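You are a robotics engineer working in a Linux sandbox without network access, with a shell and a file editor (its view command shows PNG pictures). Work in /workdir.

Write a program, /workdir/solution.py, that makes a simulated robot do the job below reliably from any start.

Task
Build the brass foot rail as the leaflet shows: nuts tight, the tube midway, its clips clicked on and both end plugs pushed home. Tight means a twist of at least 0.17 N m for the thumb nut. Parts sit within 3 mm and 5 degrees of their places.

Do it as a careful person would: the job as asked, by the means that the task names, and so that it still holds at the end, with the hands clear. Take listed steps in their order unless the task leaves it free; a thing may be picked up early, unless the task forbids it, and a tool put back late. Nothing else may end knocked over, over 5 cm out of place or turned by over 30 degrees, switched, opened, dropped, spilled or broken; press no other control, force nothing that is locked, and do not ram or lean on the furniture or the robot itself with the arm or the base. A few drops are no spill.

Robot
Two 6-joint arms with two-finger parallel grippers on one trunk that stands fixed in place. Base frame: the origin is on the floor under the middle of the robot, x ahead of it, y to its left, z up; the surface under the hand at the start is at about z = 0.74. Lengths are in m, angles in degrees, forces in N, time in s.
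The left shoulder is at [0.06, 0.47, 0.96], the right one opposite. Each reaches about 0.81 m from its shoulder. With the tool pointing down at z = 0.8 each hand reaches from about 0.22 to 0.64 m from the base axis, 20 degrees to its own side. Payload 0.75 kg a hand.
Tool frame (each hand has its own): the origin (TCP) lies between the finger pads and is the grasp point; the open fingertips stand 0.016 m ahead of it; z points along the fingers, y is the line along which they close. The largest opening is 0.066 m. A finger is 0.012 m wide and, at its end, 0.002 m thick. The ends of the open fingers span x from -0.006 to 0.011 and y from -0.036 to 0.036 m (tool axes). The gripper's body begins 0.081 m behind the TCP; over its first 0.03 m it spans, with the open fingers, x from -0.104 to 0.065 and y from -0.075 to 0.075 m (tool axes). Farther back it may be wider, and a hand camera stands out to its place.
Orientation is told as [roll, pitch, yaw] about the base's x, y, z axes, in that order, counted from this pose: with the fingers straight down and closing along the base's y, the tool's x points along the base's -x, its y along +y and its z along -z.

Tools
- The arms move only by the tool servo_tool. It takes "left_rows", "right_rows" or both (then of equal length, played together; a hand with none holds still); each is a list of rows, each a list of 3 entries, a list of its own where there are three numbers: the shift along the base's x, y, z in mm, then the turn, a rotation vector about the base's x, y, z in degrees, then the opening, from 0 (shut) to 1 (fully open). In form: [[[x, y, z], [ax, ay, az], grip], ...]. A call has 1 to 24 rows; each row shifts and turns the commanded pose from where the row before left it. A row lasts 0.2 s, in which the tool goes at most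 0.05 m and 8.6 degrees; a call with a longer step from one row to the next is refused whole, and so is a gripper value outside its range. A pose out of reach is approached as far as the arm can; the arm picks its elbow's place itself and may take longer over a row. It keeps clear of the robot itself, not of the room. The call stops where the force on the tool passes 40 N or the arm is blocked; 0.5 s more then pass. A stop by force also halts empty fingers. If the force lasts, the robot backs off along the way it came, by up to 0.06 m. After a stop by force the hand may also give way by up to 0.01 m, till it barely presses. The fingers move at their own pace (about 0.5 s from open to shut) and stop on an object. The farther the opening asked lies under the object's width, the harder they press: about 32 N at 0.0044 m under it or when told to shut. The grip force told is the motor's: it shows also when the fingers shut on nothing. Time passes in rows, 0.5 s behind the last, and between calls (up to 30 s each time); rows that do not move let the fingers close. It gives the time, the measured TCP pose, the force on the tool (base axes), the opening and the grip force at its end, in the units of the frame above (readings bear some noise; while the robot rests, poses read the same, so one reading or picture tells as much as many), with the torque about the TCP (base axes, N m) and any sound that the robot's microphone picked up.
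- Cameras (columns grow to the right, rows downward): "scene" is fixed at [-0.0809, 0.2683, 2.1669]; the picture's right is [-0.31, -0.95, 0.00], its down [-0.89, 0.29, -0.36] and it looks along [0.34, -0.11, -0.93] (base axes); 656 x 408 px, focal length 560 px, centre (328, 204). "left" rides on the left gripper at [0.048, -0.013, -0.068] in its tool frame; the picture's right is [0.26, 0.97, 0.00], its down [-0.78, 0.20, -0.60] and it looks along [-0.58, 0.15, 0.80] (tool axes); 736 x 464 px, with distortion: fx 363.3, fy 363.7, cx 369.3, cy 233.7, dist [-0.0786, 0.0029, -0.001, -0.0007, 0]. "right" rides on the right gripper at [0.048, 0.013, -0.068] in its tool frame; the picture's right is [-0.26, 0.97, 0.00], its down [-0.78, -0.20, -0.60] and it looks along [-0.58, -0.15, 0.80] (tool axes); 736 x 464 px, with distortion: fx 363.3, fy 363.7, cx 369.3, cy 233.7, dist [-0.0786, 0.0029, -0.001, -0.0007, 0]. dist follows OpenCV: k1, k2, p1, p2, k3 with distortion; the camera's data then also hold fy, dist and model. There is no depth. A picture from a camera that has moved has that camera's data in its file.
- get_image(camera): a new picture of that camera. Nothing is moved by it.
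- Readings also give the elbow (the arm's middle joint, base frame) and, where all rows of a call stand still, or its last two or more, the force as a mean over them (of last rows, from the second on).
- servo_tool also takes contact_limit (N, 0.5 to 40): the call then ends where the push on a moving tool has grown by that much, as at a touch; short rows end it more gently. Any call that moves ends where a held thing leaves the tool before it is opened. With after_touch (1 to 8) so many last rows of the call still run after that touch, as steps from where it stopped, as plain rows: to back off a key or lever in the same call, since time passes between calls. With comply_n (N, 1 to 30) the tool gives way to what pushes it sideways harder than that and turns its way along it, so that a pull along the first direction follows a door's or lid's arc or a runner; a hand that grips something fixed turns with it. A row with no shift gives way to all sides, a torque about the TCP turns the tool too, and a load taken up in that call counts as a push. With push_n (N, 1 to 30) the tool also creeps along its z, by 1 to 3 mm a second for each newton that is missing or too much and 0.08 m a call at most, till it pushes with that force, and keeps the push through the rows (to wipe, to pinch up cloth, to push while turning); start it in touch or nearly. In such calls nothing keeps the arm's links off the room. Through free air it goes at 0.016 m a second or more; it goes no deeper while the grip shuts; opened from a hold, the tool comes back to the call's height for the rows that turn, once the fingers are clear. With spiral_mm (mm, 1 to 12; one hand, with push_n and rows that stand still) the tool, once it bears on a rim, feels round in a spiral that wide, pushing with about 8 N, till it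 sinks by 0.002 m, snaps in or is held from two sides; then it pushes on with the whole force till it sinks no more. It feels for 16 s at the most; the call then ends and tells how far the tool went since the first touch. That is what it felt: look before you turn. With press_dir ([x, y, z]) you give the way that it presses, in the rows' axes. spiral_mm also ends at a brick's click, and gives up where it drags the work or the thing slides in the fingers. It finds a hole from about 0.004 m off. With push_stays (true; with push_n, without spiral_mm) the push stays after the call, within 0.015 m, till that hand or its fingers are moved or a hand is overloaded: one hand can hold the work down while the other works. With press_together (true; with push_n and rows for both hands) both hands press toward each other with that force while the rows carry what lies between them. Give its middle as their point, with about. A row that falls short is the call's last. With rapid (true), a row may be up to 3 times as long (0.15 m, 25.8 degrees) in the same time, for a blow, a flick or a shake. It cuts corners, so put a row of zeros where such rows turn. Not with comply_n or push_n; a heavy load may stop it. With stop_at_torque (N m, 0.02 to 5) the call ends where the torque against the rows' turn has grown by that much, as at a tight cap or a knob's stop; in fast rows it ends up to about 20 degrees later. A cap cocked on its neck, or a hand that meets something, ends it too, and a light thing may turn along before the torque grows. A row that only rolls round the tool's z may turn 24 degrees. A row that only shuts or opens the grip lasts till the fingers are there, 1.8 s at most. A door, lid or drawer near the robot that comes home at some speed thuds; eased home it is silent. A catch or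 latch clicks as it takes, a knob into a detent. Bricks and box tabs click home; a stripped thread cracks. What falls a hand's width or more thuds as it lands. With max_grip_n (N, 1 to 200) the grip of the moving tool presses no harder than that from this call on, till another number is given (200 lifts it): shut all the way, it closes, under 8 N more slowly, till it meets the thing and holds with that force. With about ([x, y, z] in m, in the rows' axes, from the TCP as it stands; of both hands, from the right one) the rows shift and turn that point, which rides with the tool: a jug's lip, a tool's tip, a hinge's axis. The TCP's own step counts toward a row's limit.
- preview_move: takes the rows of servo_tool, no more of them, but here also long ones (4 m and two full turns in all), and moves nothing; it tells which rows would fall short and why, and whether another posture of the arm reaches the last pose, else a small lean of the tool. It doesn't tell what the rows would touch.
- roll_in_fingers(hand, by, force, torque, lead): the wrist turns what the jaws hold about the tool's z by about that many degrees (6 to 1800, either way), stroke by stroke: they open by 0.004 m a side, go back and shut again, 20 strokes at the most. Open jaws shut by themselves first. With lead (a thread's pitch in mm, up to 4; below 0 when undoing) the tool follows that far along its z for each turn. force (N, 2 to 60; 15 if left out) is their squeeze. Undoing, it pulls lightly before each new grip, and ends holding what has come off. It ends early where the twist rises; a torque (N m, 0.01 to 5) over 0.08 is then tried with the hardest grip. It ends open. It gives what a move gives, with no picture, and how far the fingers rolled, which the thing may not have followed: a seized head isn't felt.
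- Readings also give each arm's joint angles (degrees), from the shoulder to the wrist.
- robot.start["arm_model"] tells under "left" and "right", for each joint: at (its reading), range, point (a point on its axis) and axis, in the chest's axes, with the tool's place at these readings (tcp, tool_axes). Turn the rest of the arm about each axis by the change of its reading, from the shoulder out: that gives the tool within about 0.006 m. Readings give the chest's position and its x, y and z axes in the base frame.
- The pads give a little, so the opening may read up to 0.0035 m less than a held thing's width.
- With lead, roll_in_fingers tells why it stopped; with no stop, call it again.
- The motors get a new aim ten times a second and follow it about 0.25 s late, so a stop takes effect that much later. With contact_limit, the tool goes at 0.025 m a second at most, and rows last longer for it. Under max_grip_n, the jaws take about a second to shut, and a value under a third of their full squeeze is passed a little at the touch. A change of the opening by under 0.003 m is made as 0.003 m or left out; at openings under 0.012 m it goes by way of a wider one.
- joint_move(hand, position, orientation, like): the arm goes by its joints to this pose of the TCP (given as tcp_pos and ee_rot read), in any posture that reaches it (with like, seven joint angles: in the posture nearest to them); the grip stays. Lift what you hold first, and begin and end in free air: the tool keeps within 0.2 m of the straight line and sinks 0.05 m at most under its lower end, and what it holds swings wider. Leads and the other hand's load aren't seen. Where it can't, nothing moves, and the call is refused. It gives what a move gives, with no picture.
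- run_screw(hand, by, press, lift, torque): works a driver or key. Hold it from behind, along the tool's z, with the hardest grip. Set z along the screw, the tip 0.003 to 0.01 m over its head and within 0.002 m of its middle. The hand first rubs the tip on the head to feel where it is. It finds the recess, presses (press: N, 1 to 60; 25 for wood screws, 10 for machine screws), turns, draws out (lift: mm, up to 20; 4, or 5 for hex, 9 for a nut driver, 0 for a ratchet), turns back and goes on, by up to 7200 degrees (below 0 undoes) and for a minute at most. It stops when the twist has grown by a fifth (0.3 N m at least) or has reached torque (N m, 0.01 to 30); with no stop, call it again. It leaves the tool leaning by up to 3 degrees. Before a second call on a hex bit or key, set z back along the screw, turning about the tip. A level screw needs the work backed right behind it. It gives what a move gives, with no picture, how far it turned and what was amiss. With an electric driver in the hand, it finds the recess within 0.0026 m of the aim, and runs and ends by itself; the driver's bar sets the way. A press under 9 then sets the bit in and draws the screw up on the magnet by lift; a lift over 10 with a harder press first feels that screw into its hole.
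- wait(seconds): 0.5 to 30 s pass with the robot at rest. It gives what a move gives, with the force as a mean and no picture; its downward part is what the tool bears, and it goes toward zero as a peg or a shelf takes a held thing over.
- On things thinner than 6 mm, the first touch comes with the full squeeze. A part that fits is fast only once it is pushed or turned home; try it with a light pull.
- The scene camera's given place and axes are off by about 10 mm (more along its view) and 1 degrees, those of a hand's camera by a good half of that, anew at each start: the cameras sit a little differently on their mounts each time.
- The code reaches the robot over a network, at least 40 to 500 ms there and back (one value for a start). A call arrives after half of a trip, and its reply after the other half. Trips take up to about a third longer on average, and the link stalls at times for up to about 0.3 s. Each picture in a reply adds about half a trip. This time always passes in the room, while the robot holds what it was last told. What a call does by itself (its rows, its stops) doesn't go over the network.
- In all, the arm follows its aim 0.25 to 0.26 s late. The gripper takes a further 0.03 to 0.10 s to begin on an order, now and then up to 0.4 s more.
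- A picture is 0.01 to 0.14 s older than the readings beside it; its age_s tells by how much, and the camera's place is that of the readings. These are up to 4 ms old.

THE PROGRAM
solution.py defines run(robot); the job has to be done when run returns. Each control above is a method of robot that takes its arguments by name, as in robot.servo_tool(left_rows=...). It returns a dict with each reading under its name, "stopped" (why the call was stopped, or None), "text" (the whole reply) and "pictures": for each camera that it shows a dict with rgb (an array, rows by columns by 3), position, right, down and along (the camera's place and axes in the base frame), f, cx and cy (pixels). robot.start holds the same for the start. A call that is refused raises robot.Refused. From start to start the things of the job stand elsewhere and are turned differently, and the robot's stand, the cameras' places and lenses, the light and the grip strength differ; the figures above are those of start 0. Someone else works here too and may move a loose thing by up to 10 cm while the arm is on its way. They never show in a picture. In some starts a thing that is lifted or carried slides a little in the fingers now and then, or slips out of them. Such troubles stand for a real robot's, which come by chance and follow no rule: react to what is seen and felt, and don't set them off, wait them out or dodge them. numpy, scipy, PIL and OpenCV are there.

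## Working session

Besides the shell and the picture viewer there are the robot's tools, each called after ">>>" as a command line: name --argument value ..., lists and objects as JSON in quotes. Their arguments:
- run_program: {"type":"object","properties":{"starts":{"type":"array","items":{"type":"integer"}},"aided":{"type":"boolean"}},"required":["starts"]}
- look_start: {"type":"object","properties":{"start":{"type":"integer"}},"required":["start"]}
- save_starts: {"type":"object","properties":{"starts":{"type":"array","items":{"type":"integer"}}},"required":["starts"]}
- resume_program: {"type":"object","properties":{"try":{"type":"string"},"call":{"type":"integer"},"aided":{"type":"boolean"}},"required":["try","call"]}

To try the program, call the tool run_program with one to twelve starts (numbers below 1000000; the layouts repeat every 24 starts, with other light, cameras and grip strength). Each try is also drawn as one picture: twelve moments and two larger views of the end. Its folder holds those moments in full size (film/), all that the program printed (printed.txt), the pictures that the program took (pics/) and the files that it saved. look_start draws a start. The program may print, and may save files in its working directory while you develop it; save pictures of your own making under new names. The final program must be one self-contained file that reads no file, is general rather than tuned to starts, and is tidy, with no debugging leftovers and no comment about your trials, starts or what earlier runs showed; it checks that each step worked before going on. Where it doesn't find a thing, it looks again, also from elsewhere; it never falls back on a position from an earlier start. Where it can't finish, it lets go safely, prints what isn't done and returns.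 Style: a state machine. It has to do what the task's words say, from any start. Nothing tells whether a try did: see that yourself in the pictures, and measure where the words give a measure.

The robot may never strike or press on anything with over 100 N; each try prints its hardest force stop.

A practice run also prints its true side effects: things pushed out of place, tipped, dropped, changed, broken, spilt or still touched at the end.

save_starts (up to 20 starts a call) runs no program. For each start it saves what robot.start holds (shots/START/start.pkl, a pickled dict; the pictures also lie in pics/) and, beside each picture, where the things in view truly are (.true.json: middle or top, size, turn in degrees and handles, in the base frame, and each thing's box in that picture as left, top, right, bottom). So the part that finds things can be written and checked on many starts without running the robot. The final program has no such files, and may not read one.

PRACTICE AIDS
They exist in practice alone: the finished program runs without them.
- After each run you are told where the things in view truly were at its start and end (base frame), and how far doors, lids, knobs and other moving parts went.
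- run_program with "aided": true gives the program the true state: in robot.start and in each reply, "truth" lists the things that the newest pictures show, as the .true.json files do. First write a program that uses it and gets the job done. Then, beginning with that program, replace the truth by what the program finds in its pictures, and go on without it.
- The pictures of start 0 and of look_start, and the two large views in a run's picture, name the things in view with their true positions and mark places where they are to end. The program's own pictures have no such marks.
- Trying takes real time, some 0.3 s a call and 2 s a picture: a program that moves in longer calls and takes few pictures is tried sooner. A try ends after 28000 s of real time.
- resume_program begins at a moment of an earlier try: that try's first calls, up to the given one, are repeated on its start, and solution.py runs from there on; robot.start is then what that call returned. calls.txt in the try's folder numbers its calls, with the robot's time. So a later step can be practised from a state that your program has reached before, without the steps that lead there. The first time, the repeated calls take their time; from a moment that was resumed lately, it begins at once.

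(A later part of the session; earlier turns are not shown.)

```bash
cd /workdir && grep -n -i -E "clip|missed|Trouble|leg" runs/045_start218/log.txt | sed -n 1,200p | cut -c1-220 | tail -90; cat dev/st.py; ls runs/045_start218 | head -40
```

```text
535:    option clip [645.98 401.15 770.86] [ 0.08 -0.02 -1.  ] [0.63 0.68 0.66] [179 170 159] -> [644.71 401.79 771.64] [ 0.13 -0.05 -0.99]
536:    option clip [645.6 399.7 774.3] [ 0. -0. -1.] [0.59 0.68 0.65] [197 146 164] -> [645.09 401.62 771.78] [ 0.1  -0.04 -0.99]
537:    option clip [651.78 396.67 740.  ] [0. 0. 1.] [0.3  0.36 0.13] [176 108 141] -> [647.35 399.52 740.01] [ 0. -0.  1.]
538:    option clip [635.86 398.64 768.  ] [ 0.98 -0.17  0.  ] [0.25 0.23 0.12] [194 136 157] -> [624.01 408.37 768.45] [ 0.92 -0.36 -0.13]
539:    option clip [646.54 401.64 740.  ] [0. 0. 1.] [0.3  0.37 0.13] [178 107 136] -> [647.36 399.56 740.01] [ 0. -0.  1.]
540:    option clip [642.15 408.66 768.  ] [ 0.87 -0.5   0.  ] [0.21 0.27 0.11] [113  93  97] -> [613.23 412.35 750.54] [ 0.89 -0.33 -0.32]
541:    option clip [650.68 419.88 751.8 ] [-0.17 -0.98  0.  ] [0.15 0.09 0.29] [231 164 161] -> [648.79 418.57 757.96] [-0.26 -0.96  0.1 ]
542:    option clip [647.48 386.33 740.  ] [0. 0. 1.] [0.34 0.28 0.11] [169 111 137] -> [648.24 399.34 740.01] [ 0. -0.  1.]
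543:    option clip [645.98 401.15 770.86] [ 0.08 -0.02 -1.  ] [0.63 0.68 0.66] [179 170 159] -> [644.71 401.79 771.64] [ 0.13 -0.05 -0.99]
544:  new clip 3 0.59 [646.93 400.97 754.66] [ 0.13 -0.05 -0.99] [([0.646, 0.393, 0.757], 70.0, 169, [0.735, 0.779])]
545:== clear clip10 call 677 clock 1568 cpu 124 n 176
546:== fetch clip10 call 677 clock 1568 cpu 125 n 176
547:leg clip [0.64 0.4  0.77] left 135 24 10.1 [0.51 0.45 0.77]
548:  approach clip left 0.65 [ 0.96 -0.49 -0.06 -0.32 -1.47 -0.71]
551:fetch: the fingers missed the clip
552:== recover clip10 call 684 clock 1587 cpu 126 n 176
553:== find_parts clip10 call 684 clock 1587 cpu 126 n 176
554:search ['clip']
555:  new clip 1 0.74 [646.4  400.83 755.23] [ 0.06 -0.01 -1.  ] [([0.646, 0.393, 0.757], 70.0, 169, [0.735, 0.779])]
556:  examine clip [646.4  400.83 755.23] 3 pictures 8 options [([0.646, 0.393, 0.757], 70.0, 169, [0.735, 0.779])]
557:    option clip [645.4  401.05 772.35] [ 0.06 -0.01 -1.  ] [0.59 0.69 0.64] [192 150 162] -> [644.74 401.73 771.79] [ 0.1  -0.04 -0.99]
558:    option clip [645.23 399.82 774.3 ] [ 0. -0. -1.] [0.59 0.68 0.63] [193 146 163] -> [644.76 401.72 771.97] [ 0.1  -0.04 -0.99]
559:    option clip [651.44 396.8  740.  ] [0. 0. 1.] [0.3  0.38 0.12] [176 114 137] -> [646.97 399.62 740.01] [ 0. -0.  1.]
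560:    option clip [635.33 400.18 768.  ] [ 0.98 -0.17  0.  ] [0.24 0.14 0.17] [179 130 154] -> [630.82 403.37 768.79] [ 0.97 -0.25  0.08]
561:    option clip [646.34 401.65 740.  ] [0. 0. 1.] [0.32 0.36 0.13] [176 110 139] -> [647.12 399.69 740.  ] [ 0. -0.  1.]
562:    option clip [670.73 391.84 768.  ] [-0.87  0.5   0.  ] [0.37 0.19 0.12] [118  93 117] -> [664.89 394.29 757.17] [-0.96  0.28  0.02]
563:    option clip [651.29 421.48 751.8 ] [-0.17 -0.98  0.  ] [0.17 0.11 0.31] [118 159 131] -> [651.62 414.78 749.3 ] [-0.21 -0.97 -0.08]
564:    option clip [648.56 386.13 740.  ] [0. 0. 1.] [0.3  0.34 0.13] [180 113 139] -> [647.1  399.55 740.02] [-0. -0.  1.]
565:    option clip [645.4  401.05 772.35] [ 0.06 -0.01 -1.  ] [0.59 0.69 0.64] [192 150 162] -> [644.74 401.73 771.79] [ 0.1  -0.04 -0.99]
566:  new clip 3 0.57 [646.53 401.12 754.75] [ 0.1  -0.04 -0.99] [([0.646, 0.393, 0.757], 70.0, 169, [0.735, 0.779])]
567:== clear clip10 call 694 clock 1607 cpu 131 n 176
568:== fetch clip10 call 694 clock 1607 cpu 131 n 176
569:leg clip [0.64 0.4  0.77] left -135 24 10.6 [0.51 0.45 0.77]
570:  approach clip left 0.7 [ 0.26 -0.44  1.75 -0.42 -0.87 -0.39]
573:fetch: the fingers missed the clip
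574:== recover clip10 call 701 clock 1626 cpu 132 n 176
575:== find_parts clip10 call 701 clock 1626 cpu 132 n 176
576:search ['clip']
577:  new clip 1 0.71 [646.71 400.74 754.02] [ 0.05  0.   -1.  ] [([0.646, 0.393, 0.757], 70.0, 169, [0.735, 0.779])]
578:  examine clip [646.71 400.74 754.02] 3 pictures 8 options [([0.646, 0.393, 0.757], 70.0, 169, [0.735, 0.779])]
579:    option clip [645.85 400.73 771.15] [ 0.05  0.   -1.  ] [0.58 0.71 0.64] [199 148 162] -> [644.83 401.79 771.44] [ 0.1  -0.04 -0.99]
580:    option clip [646.68 400.14 774.3 ] [ 0. -0. -1.] [0.56 0.71 0.64] [201 147 159] -> [644.98 401.76 771.47] [ 0.1  -0.04 -0.99]
581:    option clip [651.32 396.97 740.  ] [0. 0. 1.] [0.34 0.38 0.11] [175 107 139] -> [647.13 399.39 740.02] [-0. -0.  1.]
582:    option clip [635.15 400.13 768.  ] [ 0.98 -0.17  0.  ] [0.2  0.24 0.17] [244 126 167] -> [629.1  405.15 771.56] [ 0.94 -0.35  0.03]
583:    option clip [646.42 401.51 740.  ] [0. 0. 1.] [0.31 0.37 0.14] [176 111 138] -> [646.99 399.55 740.01] [ 0. -0.  1.]
584:    option clip [641.84 408.4  768.  ] [ 0.87 -0.5   0.  ] [0.15 0.17 0.2 ] [244 130 167] -> [630.97 402.58 769.24] [ 0.98 -0.19  0.09]
585:    option clip [651.2  421.35 751.8 ] [-0.17 -0.98  0.  ] [0.23 0.08 0.29] [169 132 121] -> [651.56 413.62 749.8 ] [-0.31 -0.95 -0.02]
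586:    option clip [648.45 385.95 740.  ] [0. 0. 1.] [0.34 0.36 0.13] [176 109 141] -> [647.07 399.3  740.02] [-0. -0.  1.]
587:    option clip [645.85 400.73 771.15] [ 0.05  0.   -1.  ] [0.58 0.71 0.64] [199 148 162] -> [644.83 401.79 771.44] [ 0.1  -0.04 -0.99]
588:  new clip 3 0.57 [646.62 401.12 754.4 ] [ 0.1  -0.04 -0.99] [([0.646, 0.393, 0.757], 70.0, 169, [0.735, 0.779])]
589:== clear clip10 call 712 clock 1648 cpu 137 n 176
590:== fetch clip10 call 712 clock 1648 cpu 137 n 176
591:leg clip [0.64 0.4  0.77] left 135 24 10.8 [0.51 0.45 0.77]
592:  approach clip left 0.6 [-0.16 -0.21  0.47 -0.43 -1.65 -0.41]
595:fetch: the fingers missed the clip
596:== recover clip10 call 719 clock 1667 cpu 139 n 176
597:== find_parts clip10 call 719 clock 1667 cpu 139 n 176
598:search ['clip']
599:  new clip 1 0.69 [647.23 401.57 752.37] [ 0.06 -0.02 -1.  ] [([0.646, 0.393, 0.757], 70.0, 169, [0.735, 0.779])]
600:  examine clip [647.23 401.57 752.37] 3 pictures 8 options [([0.646, 0.393, 0.757], 70.0, 169, [0.735, 0.779])]
601:    option clip [646.19 401.89 769.48] [ 0.06 -0.02 -1.  ] [0.61 0.68 0.67] [183 173 160] -> [644.44 401.82 771.53] [ 0.12 -0.04 -0.99]
602:    option clip [645.2  400.08 774.3 ] [ 0. -0. -1.] [0.6  0.66 0.66] [185 175 161] -> [644.45 401.73 771.69] [ 0.12 -0.04 -0.99]
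603:    option clip [651.18 397.07 740.  ] [0. 0. 1.] [0.3  0.38 0.13] [168 107 140] -> [646.97 399.62 740.01] [-0. -0.  1.]
604:    option clip [635.19 394.08 768.  ] [0.98 0.17 0.  ] [0.2  0.23 0.19] [181 122 163] -> [637.74 402.44 764.58] [ 0.98 -0.2   0.05]
605:    option clip [646.34 401.51 740.  ] [0. 0. 1.] [0.3  0.35 0.12] [171 107 143] -> [647.07 399.63 740.  ] [-0. -0.  1.]
606:    option clip [641.76 408.47 768.  ] [ 0.87 -0.5   0.  ] [0.16 0.37 0.17] [129  78 101] -> [613.54 409.78 746.17] [ 0.92 -0.3  -0.24]
607:    option clip [651.23 421.5  751.8 ] [-0.17 -0.98  0.  ] [0.18 0.08 0.23] [230 187 154] -> [652.14 414.76 757.65] [-0.31 -0.95  0.07]
608:    option clip [648.49 385.95 740.  ] [0. 0. 1.] [0.31 0.37 0.13] [171 108 135] -> [647.03 399.56 740.  ] [-0. -0.  1.]
609:    option clip [646.19 401.89 769.48] [ 0.06 -0.02 -1.  ] [0.61 0.68 0.67] [183 173 160] -> [644.44 401.82 771.53] [ 0.12 -0.04 -0.99]
610:  new clip 3 0.58 [646.55 401.07 754.52] [ 0.12 -0.04 -0.99] [([0.646, 0.393, 0.757], 70.0, 169, [0.735, 0.779])]
611:== clear clip10 call 730 clock 1689 cpu 143 n 176
612:== fetch clip10 call 730 clock 1689 cpu 144 n 176
613:leg clip [0.64 0.4  0.77] left -135 24 11.2 [0.51 0.45 0.77]
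614:  approach clip left 0.72 [ 0.4  -0.44  1.51 -0.45 -0.9  -0.3 ]
617:fetch: the fingers missed the clip
618:== recover clip10 call 736 clock 1705 cpu 145 n 176
619:== find_parts clip10 call 736 clock 1705 cpu 145 n 176
620:search ['clip']
621:  new clip 1 0.67 [646.48 401.53 753.39] [ 0.06 -0.02 -1.  ] [([0.646, 0.393, 0.757], 70.0, 169, [0.735, 0.779])]
622:  examine clip [646.48 401.53 753.39] 3 pictures 8 options [([0.646, 0.393, 0.757], 70.0, 169, [0.735, 0.779])]
623:    option clip [645.45 401.83 770.51] [ 0.06 -0.02 -1.  ] [0.61 0.68 0.66] [197 150 161] -> [644.59 401.7  771.64] [ 0.11 -0.04 -0.99]
624:    option clip [646.55 400.14 774.3 ] [ 0. -0. -1.] [0.61 0.67 0.66] [196 154 161] -> [644.49 401.7  771.81] [ 0.12 -0.04 -0.99]
625:    option clip [651.27 396.92 740.  ] [0. 0. 1.] [0.3  0.37 0.15] [182 109 135] -> [646.93 399.55 740.03] [-0.  0.  1.]
626:    option clip [635.4  398.83 768.  ] [ 0.98 -0.17  0.  ] [0.2  0.25 0.18] [247 120 164] -> [630.81 404.31 770.66] [ 0.94 -0.33  0.07]
627:    option clip [646.18 401.69 740.  ] [0. 0. 1.] [0.28 0.37 0.16] [176 112 142] -> [646.96 399.61 740.02] [-0. -0.  1.]
628:    option clip [670.39 392.14 768.  ] [-0.87  0.5   0.  ] [0.37 0.48 0.26] [91 81 71] -> [675.89 389.36 737.01] [-0.91  0.36 -0.19]
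629:    option clip [651.18 421.38 751.8 ] [-0.17 -0.98  0.  ] [0.15 0.15 0.32] [165 181 148] -> [650.72 412.37 755.59] [-0.28 -0.95 -0.12]
630:    option clip [648.43 385.88 740.  ] [0. 0. 1.] [0.33 0.35 0.13] [183 106 133] -> [647.01 399.42 740.04] [-0. -0.  1.]
631:    option clip [646.55 400.14 774.3 ] [ 0. -0. -1.] [0.61 0.67 0.66] [196 154 161] -> [644.49 401.7  771.81] [ 0.12 -0.04 -0.99]
632:  new clip 3 0.57 [646.51 400.99 754.79] [ 0.12 -0.04 -0.99] [([0.646, 0.393, 0.757], 70.0, 169, [0.735, 0.779])]
exec(open('/workdir/dev/lib.py').read())
exec(open('/workdir/dev/aided.py').read())
def log(*a): print(*a)
class Rec:
    truth=None
    class Refused(Exception): pass
def state(f): return load_state(Rec(),open(f,'rb').read())
calls.txt
film
film.png
log.txt
pics
printed.txt
rec.pkl
solution.py
state_0.pkl
state_102.pkl
state_106.pkl
state_113.pkl
state_125.pkl
state_139.pkl
state_147.pkl
state_158.pkl
state_166.pkl
state_181.pkl
state_24.pkl
state_248.pkl
state_258.pkl
state_270.pkl
state_381.pkl
state_389.pkl
state_40.pkl
state_400.pkl
state_449.pkl
state_458.pkl
state_468.pkl
state_49.pkl
state_526.pkl
state_544.pkl
state_553.pkl
state_557.pkl
state_570.pkl
state_578.pkl
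state_59.pkl
state_593.pkl
state_606.pkl
state_614.pkl
```

```bash
cd /workdir && cat src/47_room.py src/20_picture.py | head -220; grep -n "LEANS\|TIPS\|UPRIGHT\|^PAD\|FINGER_SKIN\|FINGER_SIDE" src/*.py | head -30; sed -n 440,535p runs/045_start218/log.txt | grep -v option | cut -c1-200
```

```text
# ---------------------------------------------------------------- room for the hands

def box_skin(x, y, z, spacing=12):
    grid = np.stack(np.meshgrid(*[np.linspace(a, b, int((b - a) / spacing) + 2) for a, b in (x, y, z)]), -1)
    inner = np.zeros(grid.shape[:3], bool)
    inner[1:-1, 1:-1, 1:-1] = True
    return grid[~inner] * MM


def finger_skin(side):
    """Points on a finger, as it lies when the hand is shut."""
    z, low, high, inner, outer = np.array([[15.2, -1.5, 9.5, -0.3, 1.5], [-20, -13.5, 17.5, 3.3, 16.3], [-35, -19.5, 22, 4.8, 22.3],
                                           [-50, -25, 28, 6, 25], [-62, -20, 21, 7, 27], [-81, -25, 30, 7, 27]]).T
    points = []
    for level in np.r_[15.2:-45:-3.5, -50:-81:-8]:
        a, b, c, d = (np.interp(-level, -z, edge) for edge in (low, high, inner, outer))
        points += [(x, side * y, level) for x in np.linspace(a, b, 5) for y in (c, d)]
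        points += [(x, side * (c + d) / 2, level) for x in (a, b)]
    return np.array(points) * MM


FINGER_SKIN = np.r_[finger_skin(1), finger_skin(-1)]
FINGER_SIDE = np.repeat([EY, -EY], len(FINGER_SKIN) // 2, 0)
BODY_SKIN = np.r_[box_skin((-30, 30), (-73, 73), (-105, -83)), box_skin((-32, 32), (-32, 32), (-225, -105), 20),
                  box_skin((-102, -32), (-25, 25), (-150, -106)), box_skin((-113, -103), (-23, 23), (-125, -114)),
                  box_skin((30, 62), (-24, 24), (-92, -68))]
BODY_MARGIN = 7 * MM


class Room:
    """The table and the bodies on it, at their present estimates."""

    def __init__(self, bodies):
        self.bodies = [(body.shape, inv(body.T)) for body in bodies]

    def gap_to(self, points, table=True):
        """The least distance of some points from anything; distances over 3 cm are not told apart."""
        least = min(0.03, points[:, 2].min() - TABLE_Z) if table else 0.03
        middle = points.mean(0)
        size = np.sqrt(((points - middle) ** 2).sum(1).max())
        for shape, back in self.bodies:
            if norm(carry(back, middle) - shape.middle) < size + shape.radius + least:
                local = carry(back, points)
                near = ((local > shape.low - 0.03) & (local < shape.high + 0.03)).all(1)
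                if near.any():
                    least = min(least, shape.distance(local[near]).min())
        return least

    def finger_gap(self, T, width, table=True):
        return self.gap_to(carry(T, FINGER_SKIN + FINGER_SIDE * width / 2), table)

    def body_gap(self, T):
        return self.gap_to(carry(T, BODY_SKIN)) - BODY_MARGIN

    def arm_gap(self, arm, q, width, load):
        """The least gap of forearm, hand, fingers (as they are and at a new width) and load at joint readings q."""
        T = arm.true_at(q)
        elbow, wrist = arm.linkage.chain(q)[2][2:4]
        least = min(self.body_gap(T), self.finger_gap(T, width), self.finger_gap(T, arm.width),
                    self.gap_to(np.linspace(elbow, wrist, 12) - EZ * 0.03) - 0.015)
        return least if load is None else min(least, self.gap_to(carry(T, load)))


def strain(arm, T, planning=True):
    """How awkward a pose is for an arm: about 0 to 3, or infinite if it is out of reach. Plans keep some leeway."""
    linkage = arm.linkage
    if linkage.stretch(T) > 0.615:
        return np.inf
    q = arm.joints_for(T)
    spare = np.minimum(q - linkage.LOW, linkage.HIGH - q) / DEG
    if (spare < (0 if planning else -linkage.LEEWAY / DEG)).any() or q[4] < (12 if planning else 8) * DEG:
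        return np.inf
    return float((np.maximum(1 - spare / [20, 10, 25, 25, 12, 25], 0) ** 2).sum()
                 + 2 * max(1 - max(spare[2], 0) / 8, 0) ** 2 + max(1 - (q[4] / DEG - 12) / 20, 0) ** 2 + 0.3 * (q[3] / 2) ** 2 + 0.1 * (q[5] / 2) ** 2)


# ---------------------------------------------------------------- pictures

def step_up(x, low, high):
    return np.clip((x - low) / (high - low), 0, 1)


class Picture:
    """One camera picture, its lens and, per pixel, how well each material fits."""

    def __init__(self, data, camera):
        self.camera = camera
        self.rgb = data["rgb"].astype(np.float32)
        self.height, self.width = self.rgb.shape[:2]
        self.focal = np.array([data["f"], data.get("fy", data["f"])], float)
        self.centre = np.array([data["cx"], data["cy"]], float) - 0.5
        self.dist = np.asarray(data.get("dist", np.zeros(5)), float)
        self.material, self.shadow, self.washed, self.edges = None, None, None, {}

    def project(self, points):
        """Pixels of points in the camera's frame; far outside for points out of view."""
        z = np.maximum(points[:, 2], 1e-4)
        x, y = points[:, 0] / z, points[:, 1] / z
        k1, k2, p1, p2, k3 = self.dist
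        r2 = np.minimum(x * x + y * y, 2.5)
        gain = 1 + r2 * (k1 + r2 * (k2 + r2 * k3))
        return np.c_[x * gain + 2 * p1 * x * y + p2 * (r2 + 2 * x * x),
                     y * gain + 2 * p2 * x * y + p1 * (r2 + 2 * y * y)] * self.focal + self.centre

    def rays(self, pixels):
        flat = (np.asarray(pixels, float).reshape(-1, 1, 2) - self.centre) / self.focal
        flat = cv2.undistortPoints(flat, np.eye(3), self.dist)[:, 0]
        return unit(np.c_[flat, np.ones(len(flat))])

    def grid(self, cell):
        columns, rows = (np.arange(size // cell) * cell + (cell - 1) / 2 for size in (self.width, self.height))
        return np.stack(np.meshgrid(columns, rows), -1).reshape(-1, 2)

    def inside(self, pixels, margin=0):
        return ((pixels >= margin) & (pixels <= np.array([self.width, self.height]) - 1 - margin)).all(-1)

    def sort_colours(self, on_table):
        """Tells the materials by their hue against that of the table, seen at these pixels."""
        smooth = cv2.GaussianBlur(self.rgb, (0, 0), 0.9)
        level = np.log(smooth + 6)
        light, red, yellow = level.mean(2), level[..., 0] - level[..., 1], level[..., 1] - level[..., 2]
        u, v = on_table.astype(int).T
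        seen = np.c_[light[v, u], red[v, u], yellow[v, u]]
        wood = (seen[:, 0] > 4.0) & (seen[:, 2] > 0.09) & (seen[:, 2] < 0.45) & (smooth[v, u, 0] < 248)
        usual = np.array([4.7, 0.15, 0.24])
        if wood.sum() > 20:
            usual = np.median(seen[wood], 0)
            usual = np.median(seen[wood & (np.abs(seen[:, 2] - usual[2]) <= 0.07)].tolist() + [usual], 0)
        light, red, yellow = (level - np.float32(base) for level, base in zip((light, red, yellow), usual))
        glare = np.maximum(step_up(smooth[..., 0], 225, 245), step_up(light, 0.65, 0.8)) * step_up(-red, 0.0, 0.05)
        self.shadow = shadow = step_up(-light, 0.7, 1.2)
        table = np.maximum(step_up(-np.hypot(red, yellow), -0.13, -0.07), 0.7 * shadow)
        walnut = np.maximum(step_up(-yellow, 0.06, 0.13) * step_up(-light, -0.1, 0.2) * step_up(red, -0.1, -0.04),
                            0.7 * shadow)
        oak = step_up(yellow + red, 0.08, 0.16) * step_up(-yellow, -0.5, -0.35) * step_up(red, 0.0, 0.05) * (1 - 0.7 * shadow)
        # Where the picture is overexposed, its red and then its green are cut off and tell nothing of the hue.
        cut_red, cut_green, cut_blue = step_up(smooth, np.float32([240, 240, 215]), np.float32([252, 252, 235])).transpose(2, 0, 1)
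        washed = cut_red * step_up(-np.abs(yellow), -0.13, -0.07)
        table = np.maximum(table, washed)
        oak = np.maximum(oak, cut_red * np.maximum(step_up(yellow, 0.04, 0.09), cut_green * (1 - cut_blue)))
        self.washed = cv2.dilate(cv2.morphologyEx(washed, cv2.MORPH_OPEN, np.ones((25, 25), np.uint8)), np.ones((5, 5), np.uint8))
        brass = np.maximum(step_up(yellow, 0.07, 0.16) * (1 - 0.3 * shadow), glare)
        steel = step_up(-red, 0.03, 0.07) * step_up(-yellow, 0.09, 0.16) * step_up(light, -1.1, -0.7)
        ground = cv2.morphologyEx(light, cv2.MORPH_OPEN, np.ones((45, 45), np.uint8))
        gleam = step_up(-ground, 1.3, 1.7) * step_up(light - ground, 0.5, 0.8) * step_up(-light, 0.5, 0.8)
        steel = np.maximum(steel, gleam * cv2.dilate(steel, np.ones((25, 25), np.uint8)))
        black = step_up(-light, 0.2, 0.6) * step_up(-yellow, 0.03, 0.12)
        paper = step_up(light, 0.08, 0.22) * step_up(-yellow, 0.08, 0.15)
        self.material = np.stack([(255 * m).astype(np.uint8)
                                  for m in (table, walnut, oak, brass, steel, black, paper, 1 - black, np.ones_like(light))])

    def share(self, layer, pixels, maps=None):
        """How well each pixel fits the material given for it, or its value in a layer of other maps."""
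        u = np.clip(pixels[..., 0] + 0.5, 0, self.width - 1).astype(int)
        v = np.clip(pixels[..., 1] + 0.5, 0, self.height - 1).astype(int)
        return (self.material if maps is None else maps)[layer, v, u] * np.float32(1 / 255)

    def edge_maps(self, pace):
        """For eight directions across an edge, how clear an edge lies within half a pace of each pixel."""
        size = 2 * int(pace / 2) + 1
        if not self.edges:
            smooth = cv2.GaussianBlur(self.rgb, (0, 0), 0.8)
            slopes = [cv2.Sobel(smooth, -1, *axis, scale=0.25) for axis in ((1, 0), (0, 1))]
            mix = np.float32([[1 / 3, 1, 0.58], [1 / 3, -1, 0.58], [1 / 3, 0, -1.15]])
            u, v = (slope @ mix for slope in slopes)
            uu, uv, vv = ((a * b) @ np.ones(3, np.float32) for a, b in ((u, u), (u, v), (v, v)))
            strength = np.sqrt(np.hypot(uu - vv, 2 * uv))
            clear = np.tanh(np.maximum(strength - 2.5, 0) / (6 + 0.08 * (smooth @ mix[:, 0])))
            clear *= step_up(strength / (cv2.dilate(strength, np.ones((5, 5), np.uint8)) + 1e-3), 0.4, 0.8)
            direction = np.arctan2(2 * uv, uu - vv)
            self.edges[1] = np.array([(255 * clear * step_up(np.cos(direction - np.float32(k * np.pi / 4)), 0.3, 0.85)).astype(np.uint8)
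                                      for k in range(8)])
        if size not in self.edges:
            self.edges[size] = np.array([cv2.dilate(m, np.ones((size, size), np.uint8)) for m in self.edges[1]])
        return self.edges[size]

    def edges_across(self, outline, reach):
        """The best few colour edges along each outline normal: offsets and their merits."""
        offsets = np.arange(-reach - 1.5, reach + 1.6, 0.5)
        normal = outline.normal[:, None]
        line = outline.pixels[:, None] + offsets[None, :, None] * normal
        along = normal[..., ::-1] * [1, -1]
        colour = sum(cv2.remap(self.rgb, (line + k * along).astype(np.float32), None, cv2.INTER_LINEAR,
                               borderMode=cv2.BORDER_REPLICATE) for k in (-1.5, -0.5, 0.5, 1.5)) / 4
        change = colour[:, 4:] - colour[:, :-4]
        grey = change.mean(2)
        strength = np.sqrt(grey ** 2 + 2 * ((change - grey[..., None]) ** 2).sum(2))
        before, middle, after = strength[:, :-2], strength[:, 1:-1], strength[:, 2:]
        line, level = line[:, 3:-3], colour[:, 3:-3].mean(2)
        merit = np.tanh(np.maximum(middle - 2.5, 0) / (6 + 0.08 * level))
        merit *= (middle >= before) & (middle > after) & self.inside(line, 2)
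        merit *= 0.25 + 0.75 * self.share(outline.inner[:, None], line - 2.2 * normal)
        merit *= 0.25 + 0.75 * self.share(outline.outer[:, None], line + 2.2 * normal)
        exact = offsets[3:-3] + 0.25 * (after - before) / np.maximum(2 * middle - before - after, 1e-6)
        best = np.argsort(-merit, 1)[:, :6]
        return np.take_along_axis(exact, best, 1), np.take_along_axis(merit, best, 1)

src/47_room.py:23:FINGER_SKIN = np.r_[finger_skin(1), finger_skin(-1)]
src/47_room.py:24:FINGER_SIDE = np.repeat([EY, -EY], len(FINGER_SKIN) // 2, 0)
src/47_room.py:51:        return self.gap_to(carry(T, FINGER_SKIN + FINGER_SIDE * width / 2), table)
src/50_rig.py:4:PAD = np.array([3.2, 0, 9]) * MM
src/52_survey.py:6:UPRIGHT = (0, 0, 0)
src/52_survey.py:7:TIPS = {"block": [(90, 0, 0)], "bracket": [(79.4, 0, 0), (0, 135, 0), (180, 0, 0)], "nut": [(90, 0, 0)],
src/52_survey.py:9:LEANS = {"block": [(50, 0, 0)], "bracket": [(30, 0, 0), (0, 40, 0)], "nut": [(42, 0, 0)], "clip": [(40, 0, 0)], "plug": []}
src/52_survey.py:50:        hand = carry(arm.T, np.r_[BODY_SKIN, FINGER_SKIN + FINGER_SIDE * arm.width / 2])
src/52_survey.py:118:    tips = [(kind, tip) for kind in TIPS for tip in [UPRIGHT] + TIPS[kind] * (kind in lost)]
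src/55_plan.py:56:        if cost < np.inf and carry(T, FINGER_SKIN + FINGER_SIDE * opening / 2)[:, 2].min() > TABLE_Z - 3 * MM + margins[0]:
src/55_plan.py:175:def plan_relay(rig, grasps, takers, later_room, margin, tip=UPRIGHT):
src/55_plan.py:204:    for tip in LEANS[part.kind] + TIPS[part.kind] + [(180, 0, 0)] * (part.kind == "nut"):
src/55_plan.py:206:        takers = grasps if tip in LEANS[part.kind] else cheapest((Leg(hold.cost, None, arm, hold) for hold in holds), 20)
src/55_plan.py:242:def resting_places(rig, part, rooms, margin, giver, taker, tip=UPRIGHT):
src/60_carry.py:136:    for margin, tip in [(0.025, UPRIGHT), (0.01, UPRIGHT)] + [(0.029, tip) for tip in LEANS[part.kind] + TIPS[part.kind]]:
src/70_nuts.py:32:                upper = carry(poses[i], (FINGER_SKIN + FINGER_SIDE * STROKE_OPENING / 2)[FINGER_SKIN[:, 2] < 0])
  entered [-0.81 -0.03  3.19  0.04  0.04  0.27]
    trial 0.15 0.54 [-0.03 -0.    0.04  0.02  0.    0.04]
    trial 1.5 0.54 [-0.01 -0.01  0.11  0.06  0.12  0.18]
  hold clip 0.54 [-0.03 -0.    0.04  0.02  0.    0.04] width 0.055
  miss [-0.54  0.67  2.83] 0.14349444721511684 want 4.0
  check clip [('board', 0.5), ('tube', 0.54), ('clip', 0.6), ('nut', 0.0), ('block', 0.71), ('nut', 0.0), ('bracket', 0.42)] [0.26 0.04 0.83] 0.05290853157706887
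== snap clip9 call 593 clock 1391 cpu 98 n 164
  check clip [('board', 0.83), ('tube', 0.57), ('clip', 0.62), ('nut', 0.0), ('block', 0.58), ('nut', 0.66), ('bracket', 0.62)] [ 0.34 -0.13  1.19] 0.6827359269918667
  press (0, 18, 0) 2 [-0.03 -1.06  1.56 -0.16  0.24 -0.05] [-3.4 -4.7  5.9] offset 0.004230017159334947
  press (0, 18, 0) 8 [-0.93 -2.04  1.3  -0.35  0.48 -0.14] [-5.2 -5.   8.3] offset 0.007221816503381233
HEARD snap
  press (0, 18, 0) 12 [-0.91 -2.54  0.29 -0.34  0.61 -0.11] [-1.1 -3.  14.8] offset 0.018647319749094397
  check clip [('board', 0.76), ('tube', 0.56), ('clip', 0.61), ('nut', 0.0), ('block', 0.55), ('nut', 0.86), ('bracket', 0.61)] [0.24 0.02 0.02] 0.892049363132916
== fetch clip10 call 606 clock 1413 cpu 99 n 164
leg clip [0.7  0.46 0.74] left -24 24 3.1 None
  approach clip left 0.79 [1.54 0.14 0.01 0.   0.01 0.39]
  at [ 0.02 -0.44  0.25  0.14  0.19 -0.2 ]
  width 0.0234 [ 1.66 -0.85  0.97 -0.06 -0.25  0.12]
    trial 0.15 0.77 [-0.56  0.12 -0.38  0.01  0.95  0.07]
    trial 1.5 0.77 [-0.5   0.13 -0.43 -0.04  1.07  0.06]
  hold clip 0.77 [-0.56  0.12 -0.38  0.01  0.95  0.07] width 0.0234
== insert clip10 call 614 clock 1429 cpu 100 n 164
  STOP stopped in row 5 (left hand): the held thing left the tool; the commanded pose is now the measured one
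insert: the clip slipped out of the fingers
== recover clip10 call 615 clock 1432 cpu 100 n 164
== find_parts clip10 call 615 clock 1432 cpu 100 n 164
search ['clip']
  new clip 1 0.72 [646.53 400.44 756.23] [ 0.17 -0.05 -0.98] [([0.646, 0.393, 0.757], 70.0, 169, [0.735, 0.779])]
  new clip 3 0.61 [647.42 400.69 755.21] [ 0.18 -0.06 -0.98] [([0.646, 0.393, 0.757], 70.0, 169, [0.735, 0.779])]
== clear clip10 call 625 clock 1448 cpu 105 n 176
== fetch clip10 call 625 clock 1448 cpu 105 n 176
leg clip [0.64 0.4  0.77] left 135 24 9.7 [0.51 0.45 0.77]
  approach clip left 0.68 [ 1.44 -0.61 -0.26 -0.03 -0.21 -0.71]
  at [ 0.14 -0.62  0.28 -0.01  0.09 -0.05]
  width 0.0 [ 0.55 -0.79 -0.21 -0.27  0.07  0.14]
fetch: the fingers missed the clip
== recover clip10 call 632 clock 1469 cpu 106 n 176
== find_parts clip10 call 632 clock 1469 cpu 106 n 176
search ['clip']
  new clip 1 0.67 [647.11 401.07 753.66] [ 0.06 -0.02 -1.  ] [([0.646, 0.393, 0.757], 70.0, 169, [0.735, 0.779])]
  new clip 3 0.57 [647.08 400.8  754.83] [ 0.12 -0.04 -0.99] [([0.646, 0.393, 0.757], 70.0, 169, [0.735, 0.779])]
== clear clip10 call 643 clock 1490 cpu 111 n 176
== fetch clip10 call 643 clock 1490 cpu 112 n 176
leg clip [0.65 0.4  0.77] left -135 24 9.1 [0.51 0.45 0.77]
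  approach clip left 0.72 [ 0.25 -0.31  1.65 -0.43 -1.02 -0.24]
  at [ 0.27 -0.37 -0.22 -0.06  0.14 -0.19]
  width 0.0 [ 1.33 -0.21  0.73 -0.06 -0.18  0.13]
fetch: the fingers missed the clip
== recover clip10 call 649 clock 1507 cpu 113 n 176
== find_parts clip10 call 649 clock 1507 cpu 113 n 176
search ['clip']
  new clip 1 0.68 [647.33 400.74 753.64] [ 0.08 -0.   -1.  ] [([0.646, 0.393, 0.757], 70.0, 169, [0.735, 0.779])]
  new clip 3 0.58 [646.96 400.92 754.64] [ 0.13 -0.04 -0.99] [([0.646, 0.393, 0.757], 70.0, 169, [0.735, 0.779])]
== clear clip10 call 660 clock 1529 cpu 117 n 176
== fetch clip10 call 660 clock 1529 cpu 118 n 176
leg clip [0.64 0.4  0.77] left -135 24 9.9 [0.51 0.45 0.77]
  approach clip left 0.73 [ 0.36 -0.51  1.59 -0.38 -0.64 -0.31]
  at [-0.16 -0.48  0.2   0.03 -0.01 -0.03]
  width 0.0 [ 0.98 -0.19  0.61  0.15 -0.15  0.36]
fetch: the fingers missed the clip
== recover clip10 call 666 clock 1546 cpu 119 n 176
== find_parts clip10 call 666 clock 1546 cpu 119 n 176
search ['clip']
  new clip 1 0.72 [647.3  400.74 753.77] [ 0.08 -0.02 -1.  ] [([0.646, 0.393, 0.757], 70.0, 169, [0.735, 0.779])]
```

```bash
cd /workdir && cat src/30_model.py | sed -n 1,250p
```

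```text
# ---------------------------------------------------------------- the estimate of where everything is

class Frame:
    """A pose, relative to its parent, whose error is a part of the model's state."""

    is_loose = False

    def __init__(self, model, size=6, shape=None):
        self.model, self.shape = model, shape
        self.index = model.grow(size)
        self.basis = np.eye(6, size)
        self.parent, self.base = None, np.eye(4)

    def put(self, base, spread, parent=None):
        """Starts the estimate anew; spread is in mm and degrees, in the parent's axes."""
        self.base, self.parent = base, parent
        self.model.x[self.index] = 0
        self.model.P[self.index] = 0
        self.model.P[:, self.index] = 0
        self.loosen(spread)

    def loosen(self, spread):
        i = self.index[:6]
        self.model.P[i, i] += (np.asarray(spread, float) * np.repeat([MM, DEG], 3)) ** 2

    def loosen_along(self, shift):
        self.model.P[np.ix_(self.index[:3], self.index[:3])] += np.outer(shift, shift) * MM ** 2

    @property
    def local(self):
        return moved(self.base, self.basis @ self.model.x[self.index])

    @property
    def T(self):
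        return self.local if self.parent is None else self.parent.T @ self.local

    @property
    def p(self):
        return self.T[:3, 3]

    def slopes(self, points, directions):
        """How far points riding on this frame go along the directions, per unit of state."""
        J = np.zeros((len(points), len(self.model.x)))
        frame = self
        while frame is not None:
            R = np.eye(3) if frame.parent is None else frame.parent.T[:3, :3]
            J[:, frame.index] += np.c_[directions @ R, np.cross(points - frame.p, directions) @ R] @ frame.basis
            frame = frame.parent
        return J


class Outline:
    """The edge points of one body that a picture should show."""

    def __init__(self, picture, body, others, spacing):
        shape, T = body.shape, body.T
        self.picture, self.body = picture, body
        to_camera = inv(picture.camera.T) @ T
        eye = inv(to_camera)[:3, 3]
        view = unit(eye - shape.points)
        a, b = (shape.side_a * view).sum(1), (shape.side_b * view).sum(1)
        rim = (a > 0) != (b > 0)
        k = np.flatnonzero((rim | (shape.sharp & (np.minimum(a, b) > 0.08))) & shape.exact)
        local = carry(to_camera, shape.points[k])
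        pixels = picture.project(local)
        keep = picture.inside(pixels, 4) & (local[:, 2] > 0.02)
        k, local, pixels = k[keep], local[keep], pixels[keep]
        outward = unit(shape.side_a[k] + shape.side_b[k])
        ahead = picture.project(local + shape.tangents[k] @ to_camera[:3, :3].T * 1e-4) - pixels
        normal = unit(ahead[:, ::-1] * [1, -1])
        aside = picture.project(local + outward @ to_camera[:3, :3].T * 1e-4) - pixels
        normal *= np.where((normal * aside).sum(1) < 0, -1, 1)[:, None]
        cell = np.c_[pixels // spacing, np.arctan2(normal[:, 1], normal[:, 0]) // 0.8, rim[k]]
        first = np.unique(cell, axis=0, return_index=True)[1]
        first = first[np.linalg.norm(ahead[first], axis=1) * local[first, 2] > 0.25e-4 * picture.focal[0]]
        k, self.pixels, self.normal = k[first], pixels[first], normal[first]
        self.k, self.points, self.rim = k, shape.points[k], rim[k]
        self.inner, self.outer = shape.point_stuff[k], np.full(len(k), ANY)
        if len(k):
            self.drop_hidden(carry(T, self.points + outward[first] * 2e-4), others)
        self.weight = np.where(self.rim, 1.0, 0.5)

    def drop_hidden(self, probes, others):
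        picture = self.picture
        camera = picture.camera.T
        eye = camera[:3, 3]
        far = np.linalg.norm(probes - eye, axis=1)
        rays = np.r_[unit(probes - eye), picture.rays(self.pixels + 3 * self.normal) @ camera[:3, :3].T,
                     picture.rays(self.pixels - 2 * self.normal) @ camera[:3, :3].T]
        depth, stuff, who = (part.reshape(3, -1) for part in cast(others, eye, rays))
        foreign = who[1:] != id(self.body)
        keep = (depth[0] > far - 1e-4) & ~(foreign & (depth[1:] < far - 0.02)).any(0)
        self.outer = np.where(self.rim | (depth[1] < far + 0.01), stuff[1], ANY)
        if self.body.shape.material == BLACK:
            self.outer[self.outer != BLACK] = NOT_BLACK
        self.inner = np.where(depth[2] < far + 0.01, stuff[2], ANY)
        for name in ("k", "points", "pixels", "normal", "rim", "inner", "outer"):
            setattr(self, name, getattr(self, name)[keep])

    def suits(self, k, shifts, pace):
        """How well the edges at points k and the colours on both their sides agree, for each set of pixel shifts."""
        picture, normal = self.picture, self.normal[k]
        pixels = self.pixels[k].astype(np.float32) + shifts
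        off = (max(2.2, 0.7 * pace) * normal).astype(np.float32)
        direction = np.round(np.arctan2(normal[:, 1], normal[:, 0]) * 8 / np.pi).astype(int) % 8
        fit = 2 * picture.share(direction, pixels, picture.edge_maps(pace))
        for own, other, at in ((self.inner[k], self.outer[k], pixels - off), (self.outer[k], self.inner[k], pixels + off)):
            fit = fit + picture.share(own, at) * (own != ANY) - 0.5 * picture.share(other, at) * (other != ANY) * (other != own)
        return (fit * picture.inside(pixels)).mean(1)

    def found(self):
        """The share of the edges that were found. A loose part may have slid along its edges, so it needs them all round."""
        seen, due = ((self.normal.T * weight) @ self.normal for weight in (self.trust, self.weight))
        weakest = np.linalg.eigvals(np.linalg.solve(due + np.eye(2), seen + 0.4 * np.eye(2))).real.min()
        return float(min(self.trust.sum() / self.weight.sum(), 1.5 * weakest if self.body.is_loose else 1.0))

    def now(self):
        """The pixels at the present estimate."""
        return self.picture.project(carry(inv(self.picture.camera.T) @ self.body.T, self.points))

    def slopes(self, normal):
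        camera = self.picture.camera
        T = camera.T
        points = carry(self.body.T, self.points)
        local = carry(inv(T), points)
        pixels = self.picture.project(local)
        gradient = np.stack([((self.picture.project(local + e * 1e-5) - pixels) * normal).sum(1)
                             for e in np.eye(3)], 1) @ T[:3, :3].T * 1e5
        return self.body.slopes(points, gradient) - camera.slopes(points, gradient)


def cast(bodies, eye, rays):
    """Distance to and material of what each ray meets first: a body or the table's plane."""
    depth = np.where(rays[:, 2] < -1e-3, (TABLE_Z - 3e-4 - eye[2]) / np.minimum(rays[:, 2], -1e-3), 9.0)
    stuff = np.where(on_table(eye + rays * depth[:, None]), TABLE, ANY)
    who = np.full(len(rays), -1)
    for body in bodies:
        T = body.T
        d, s = body.shape.cast(carry(inv(T), eye), rays @ T[:3, :3])
        stuff = np.where(d < depth, s, stuff)
        who = np.where(d < depth, id(body), who)
        depth = np.minimum(d, depth)
    return depth, stuff, who


def on_table(points):
    return (points[..., 0] > 0.2) & (points[..., 0] < 0.82) & (np.abs(points[..., 1]) < 0.63)


class Model:
    """A Kalman filter over the poses of hands, cameras and parts, updated by picture edges."""

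    def __init__(self):
        self.x, self.P, self.spare = np.zeros(0), np.zeros((0, 0)), []

    def grow(self, size):
        if size == 6 and self.spare:
            return self.spare.pop()
        self.x, self.P = np.pad(self.x, (0, size)), np.pad(self.P, (0, size))
        return np.arange(len(self.x) - size, len(self.x))

    def solve(self, start, J, residual, weight):
        """One Gauss-Newton step from the present state, with the prior at start."""
        A = (J * weight[:, None]).T @ J
        b = J.T @ (weight * (residual + J @ (self.x - start)))
        self.x = start + np.linalg.solve(np.eye(len(b)) + self.P @ A, self.P @ b)
        return A

    def slide(self, outline, start):
        """Moves the estimate to where a shifted, turned and scaled outline suits the colours best."""
        k = np.flatnonzero(outline.rim | (outline.inner != outline.outer))
        if len(k) < 12:
            return None
        J = [outline.slopes(np.tile(e, (len(outline.points), 1))) for e in np.eye(2)]
        middle = outline.pixels.mean(0)
        arm = outline.pixels - middle
        size = np.sqrt((arm ** 2).sum(1).mean())
        modes = [(1 + 0 * arm[:, 0], 0 * arm[:, 0]), (0 * arm[:, 0], 1 + 0 * arm[:, 0]),
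                 (-arm[:, 1] / size, arm[:, 0] / size), (arm[:, 0] / size, arm[:, 1] / size)]
        rows = np.array([(a @ J[0] + b @ J[1]) / len(arm) for a, b in modes])
        sigma = np.sqrt(np.einsum("ij,jk,ik->i", rows, self.P, rows))
        if sigma.max() < 2:
            return None
        k = k[np.linspace(0, len(k) - 1, min(len(k), 90)).astype(int)]
        field = np.array(modes, np.float32).transpose(0, 2, 1)
        best, reach = np.zeros((1, 4)), np.minimum(3 * sigma, [90, 90, 0.3 * size, 0.2 * size])
        pace = float(np.clip(reach[:2].max() / 10, 1.5, max(size / 5, 1.5)))
        while True:
            counts = np.minimum(reach / pace + 0.3, [22, 22, 2, 1] if reach[:2].max() > 3 * pace else 2).astype(int)
            steps = pace * np.array(list(itertools.product(*[range(-n, n + 1) for n in counts])))
            grid = (best[:, None] + steps).reshape(-1, 4)
            score = np.concatenate([outline.suits(k, np.tensordot(part, field[:, k], 1), pace)
                                    for part in np.array_split(grid.astype(np.float32), 1 + len(grid) // 2000)])
            score -= 0.015 * ((grid / np.maximum(sigma, 1)) ** 2).sum(1)
            if pace <= 1.5:
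                return outline, outline.pixels + np.tensordot(grid[score.argmax()], field, 1)
            best = []
            while len(best) < 3 and score.max() > -9:
                best.append(grid[score.argmax()])
                score[np.abs(grid - best[-1])[:, :2].max(1) < 1.5 * pace] = -9
            best, reach, pace = np.array(best), np.minimum(3 * sigma, pace), max(pace / 2.5, 1.5)

    def follow(self, start, aims):
        for _ in range(3):
            J, residual, weight = [], [], []
            for outline, aim in aims:
                for axis, e in enumerate(np.eye(2)):
                    J.append(outline.slopes(np.tile(e, (len(aim), 1))))
                    residual.append((aim - outline.now())[:, axis])
                    weight.append(np.full(len(aim), 1.0 / len(aim)))
            self.solve(start, np.vstack(J), np.concatenate(residual), np.concatenate(weight))

    def fit(self, views, bodies, search=True):
        """Updates the state by the edges of (picture, body) pairs; gives each pair's share of edges found."""
        start = self.x.copy()
        aims = []
        for picture, body in views if search else ():
            aim = self.slide(Outline(picture, body, bodies, 5), start)
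            if aim:
                aims.append(aim)
                self.follow(start, aims)
        A, found = 0, []
        for reach, sigmas in ((12, (5, 4, 3, 2.5)), (6, (2.5, 2, 1.5, 1.2)), (3.5, (1.0, 0.8, 0.7, 0.7))):
            outlines = [Outline(picture, body, bodies, 4) for picture, body in views]
            used = [o for o in outlines if len(o.points) >= 6]
            if not used:
                return [0.0] * len(views)
            for o in used:
                o.offsets, o.merits = o.picture.edges_across(o, reach)
                o.J = o.slopes(o.normal)
            for sigma in sigmas:
                residual, weight = [], []
                for o in used:
                    miss = o.offsets - ((o.now() - o.pixels) * o.normal).sum(1)[:, None]
                    like = o.merits ** 2 * np.exp(-0.5 * (miss / sigma) ** 2)
                    total = like.sum(1)
                    residual.append((like * miss).sum(1) / (total + 1e-9))
                    o.trust = total / (total + 0.15) * o.weight
                    weight.append(o.trust / max(sigma, 1.0) ** 2 * min(1.0, 100 / o.weight.sum()))
                A = self.solve(start, np.vstack([o.J for o in used]), np.concatenate(residual), np.concatenate(weight))
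            found = [o.found() if o in used else 0.0 for o in outlines]
        P = np.linalg.solve(np.eye(len(self.x)) + self.P @ A, self.P)
        self.P = (P + P.T) / 2
        return found
```

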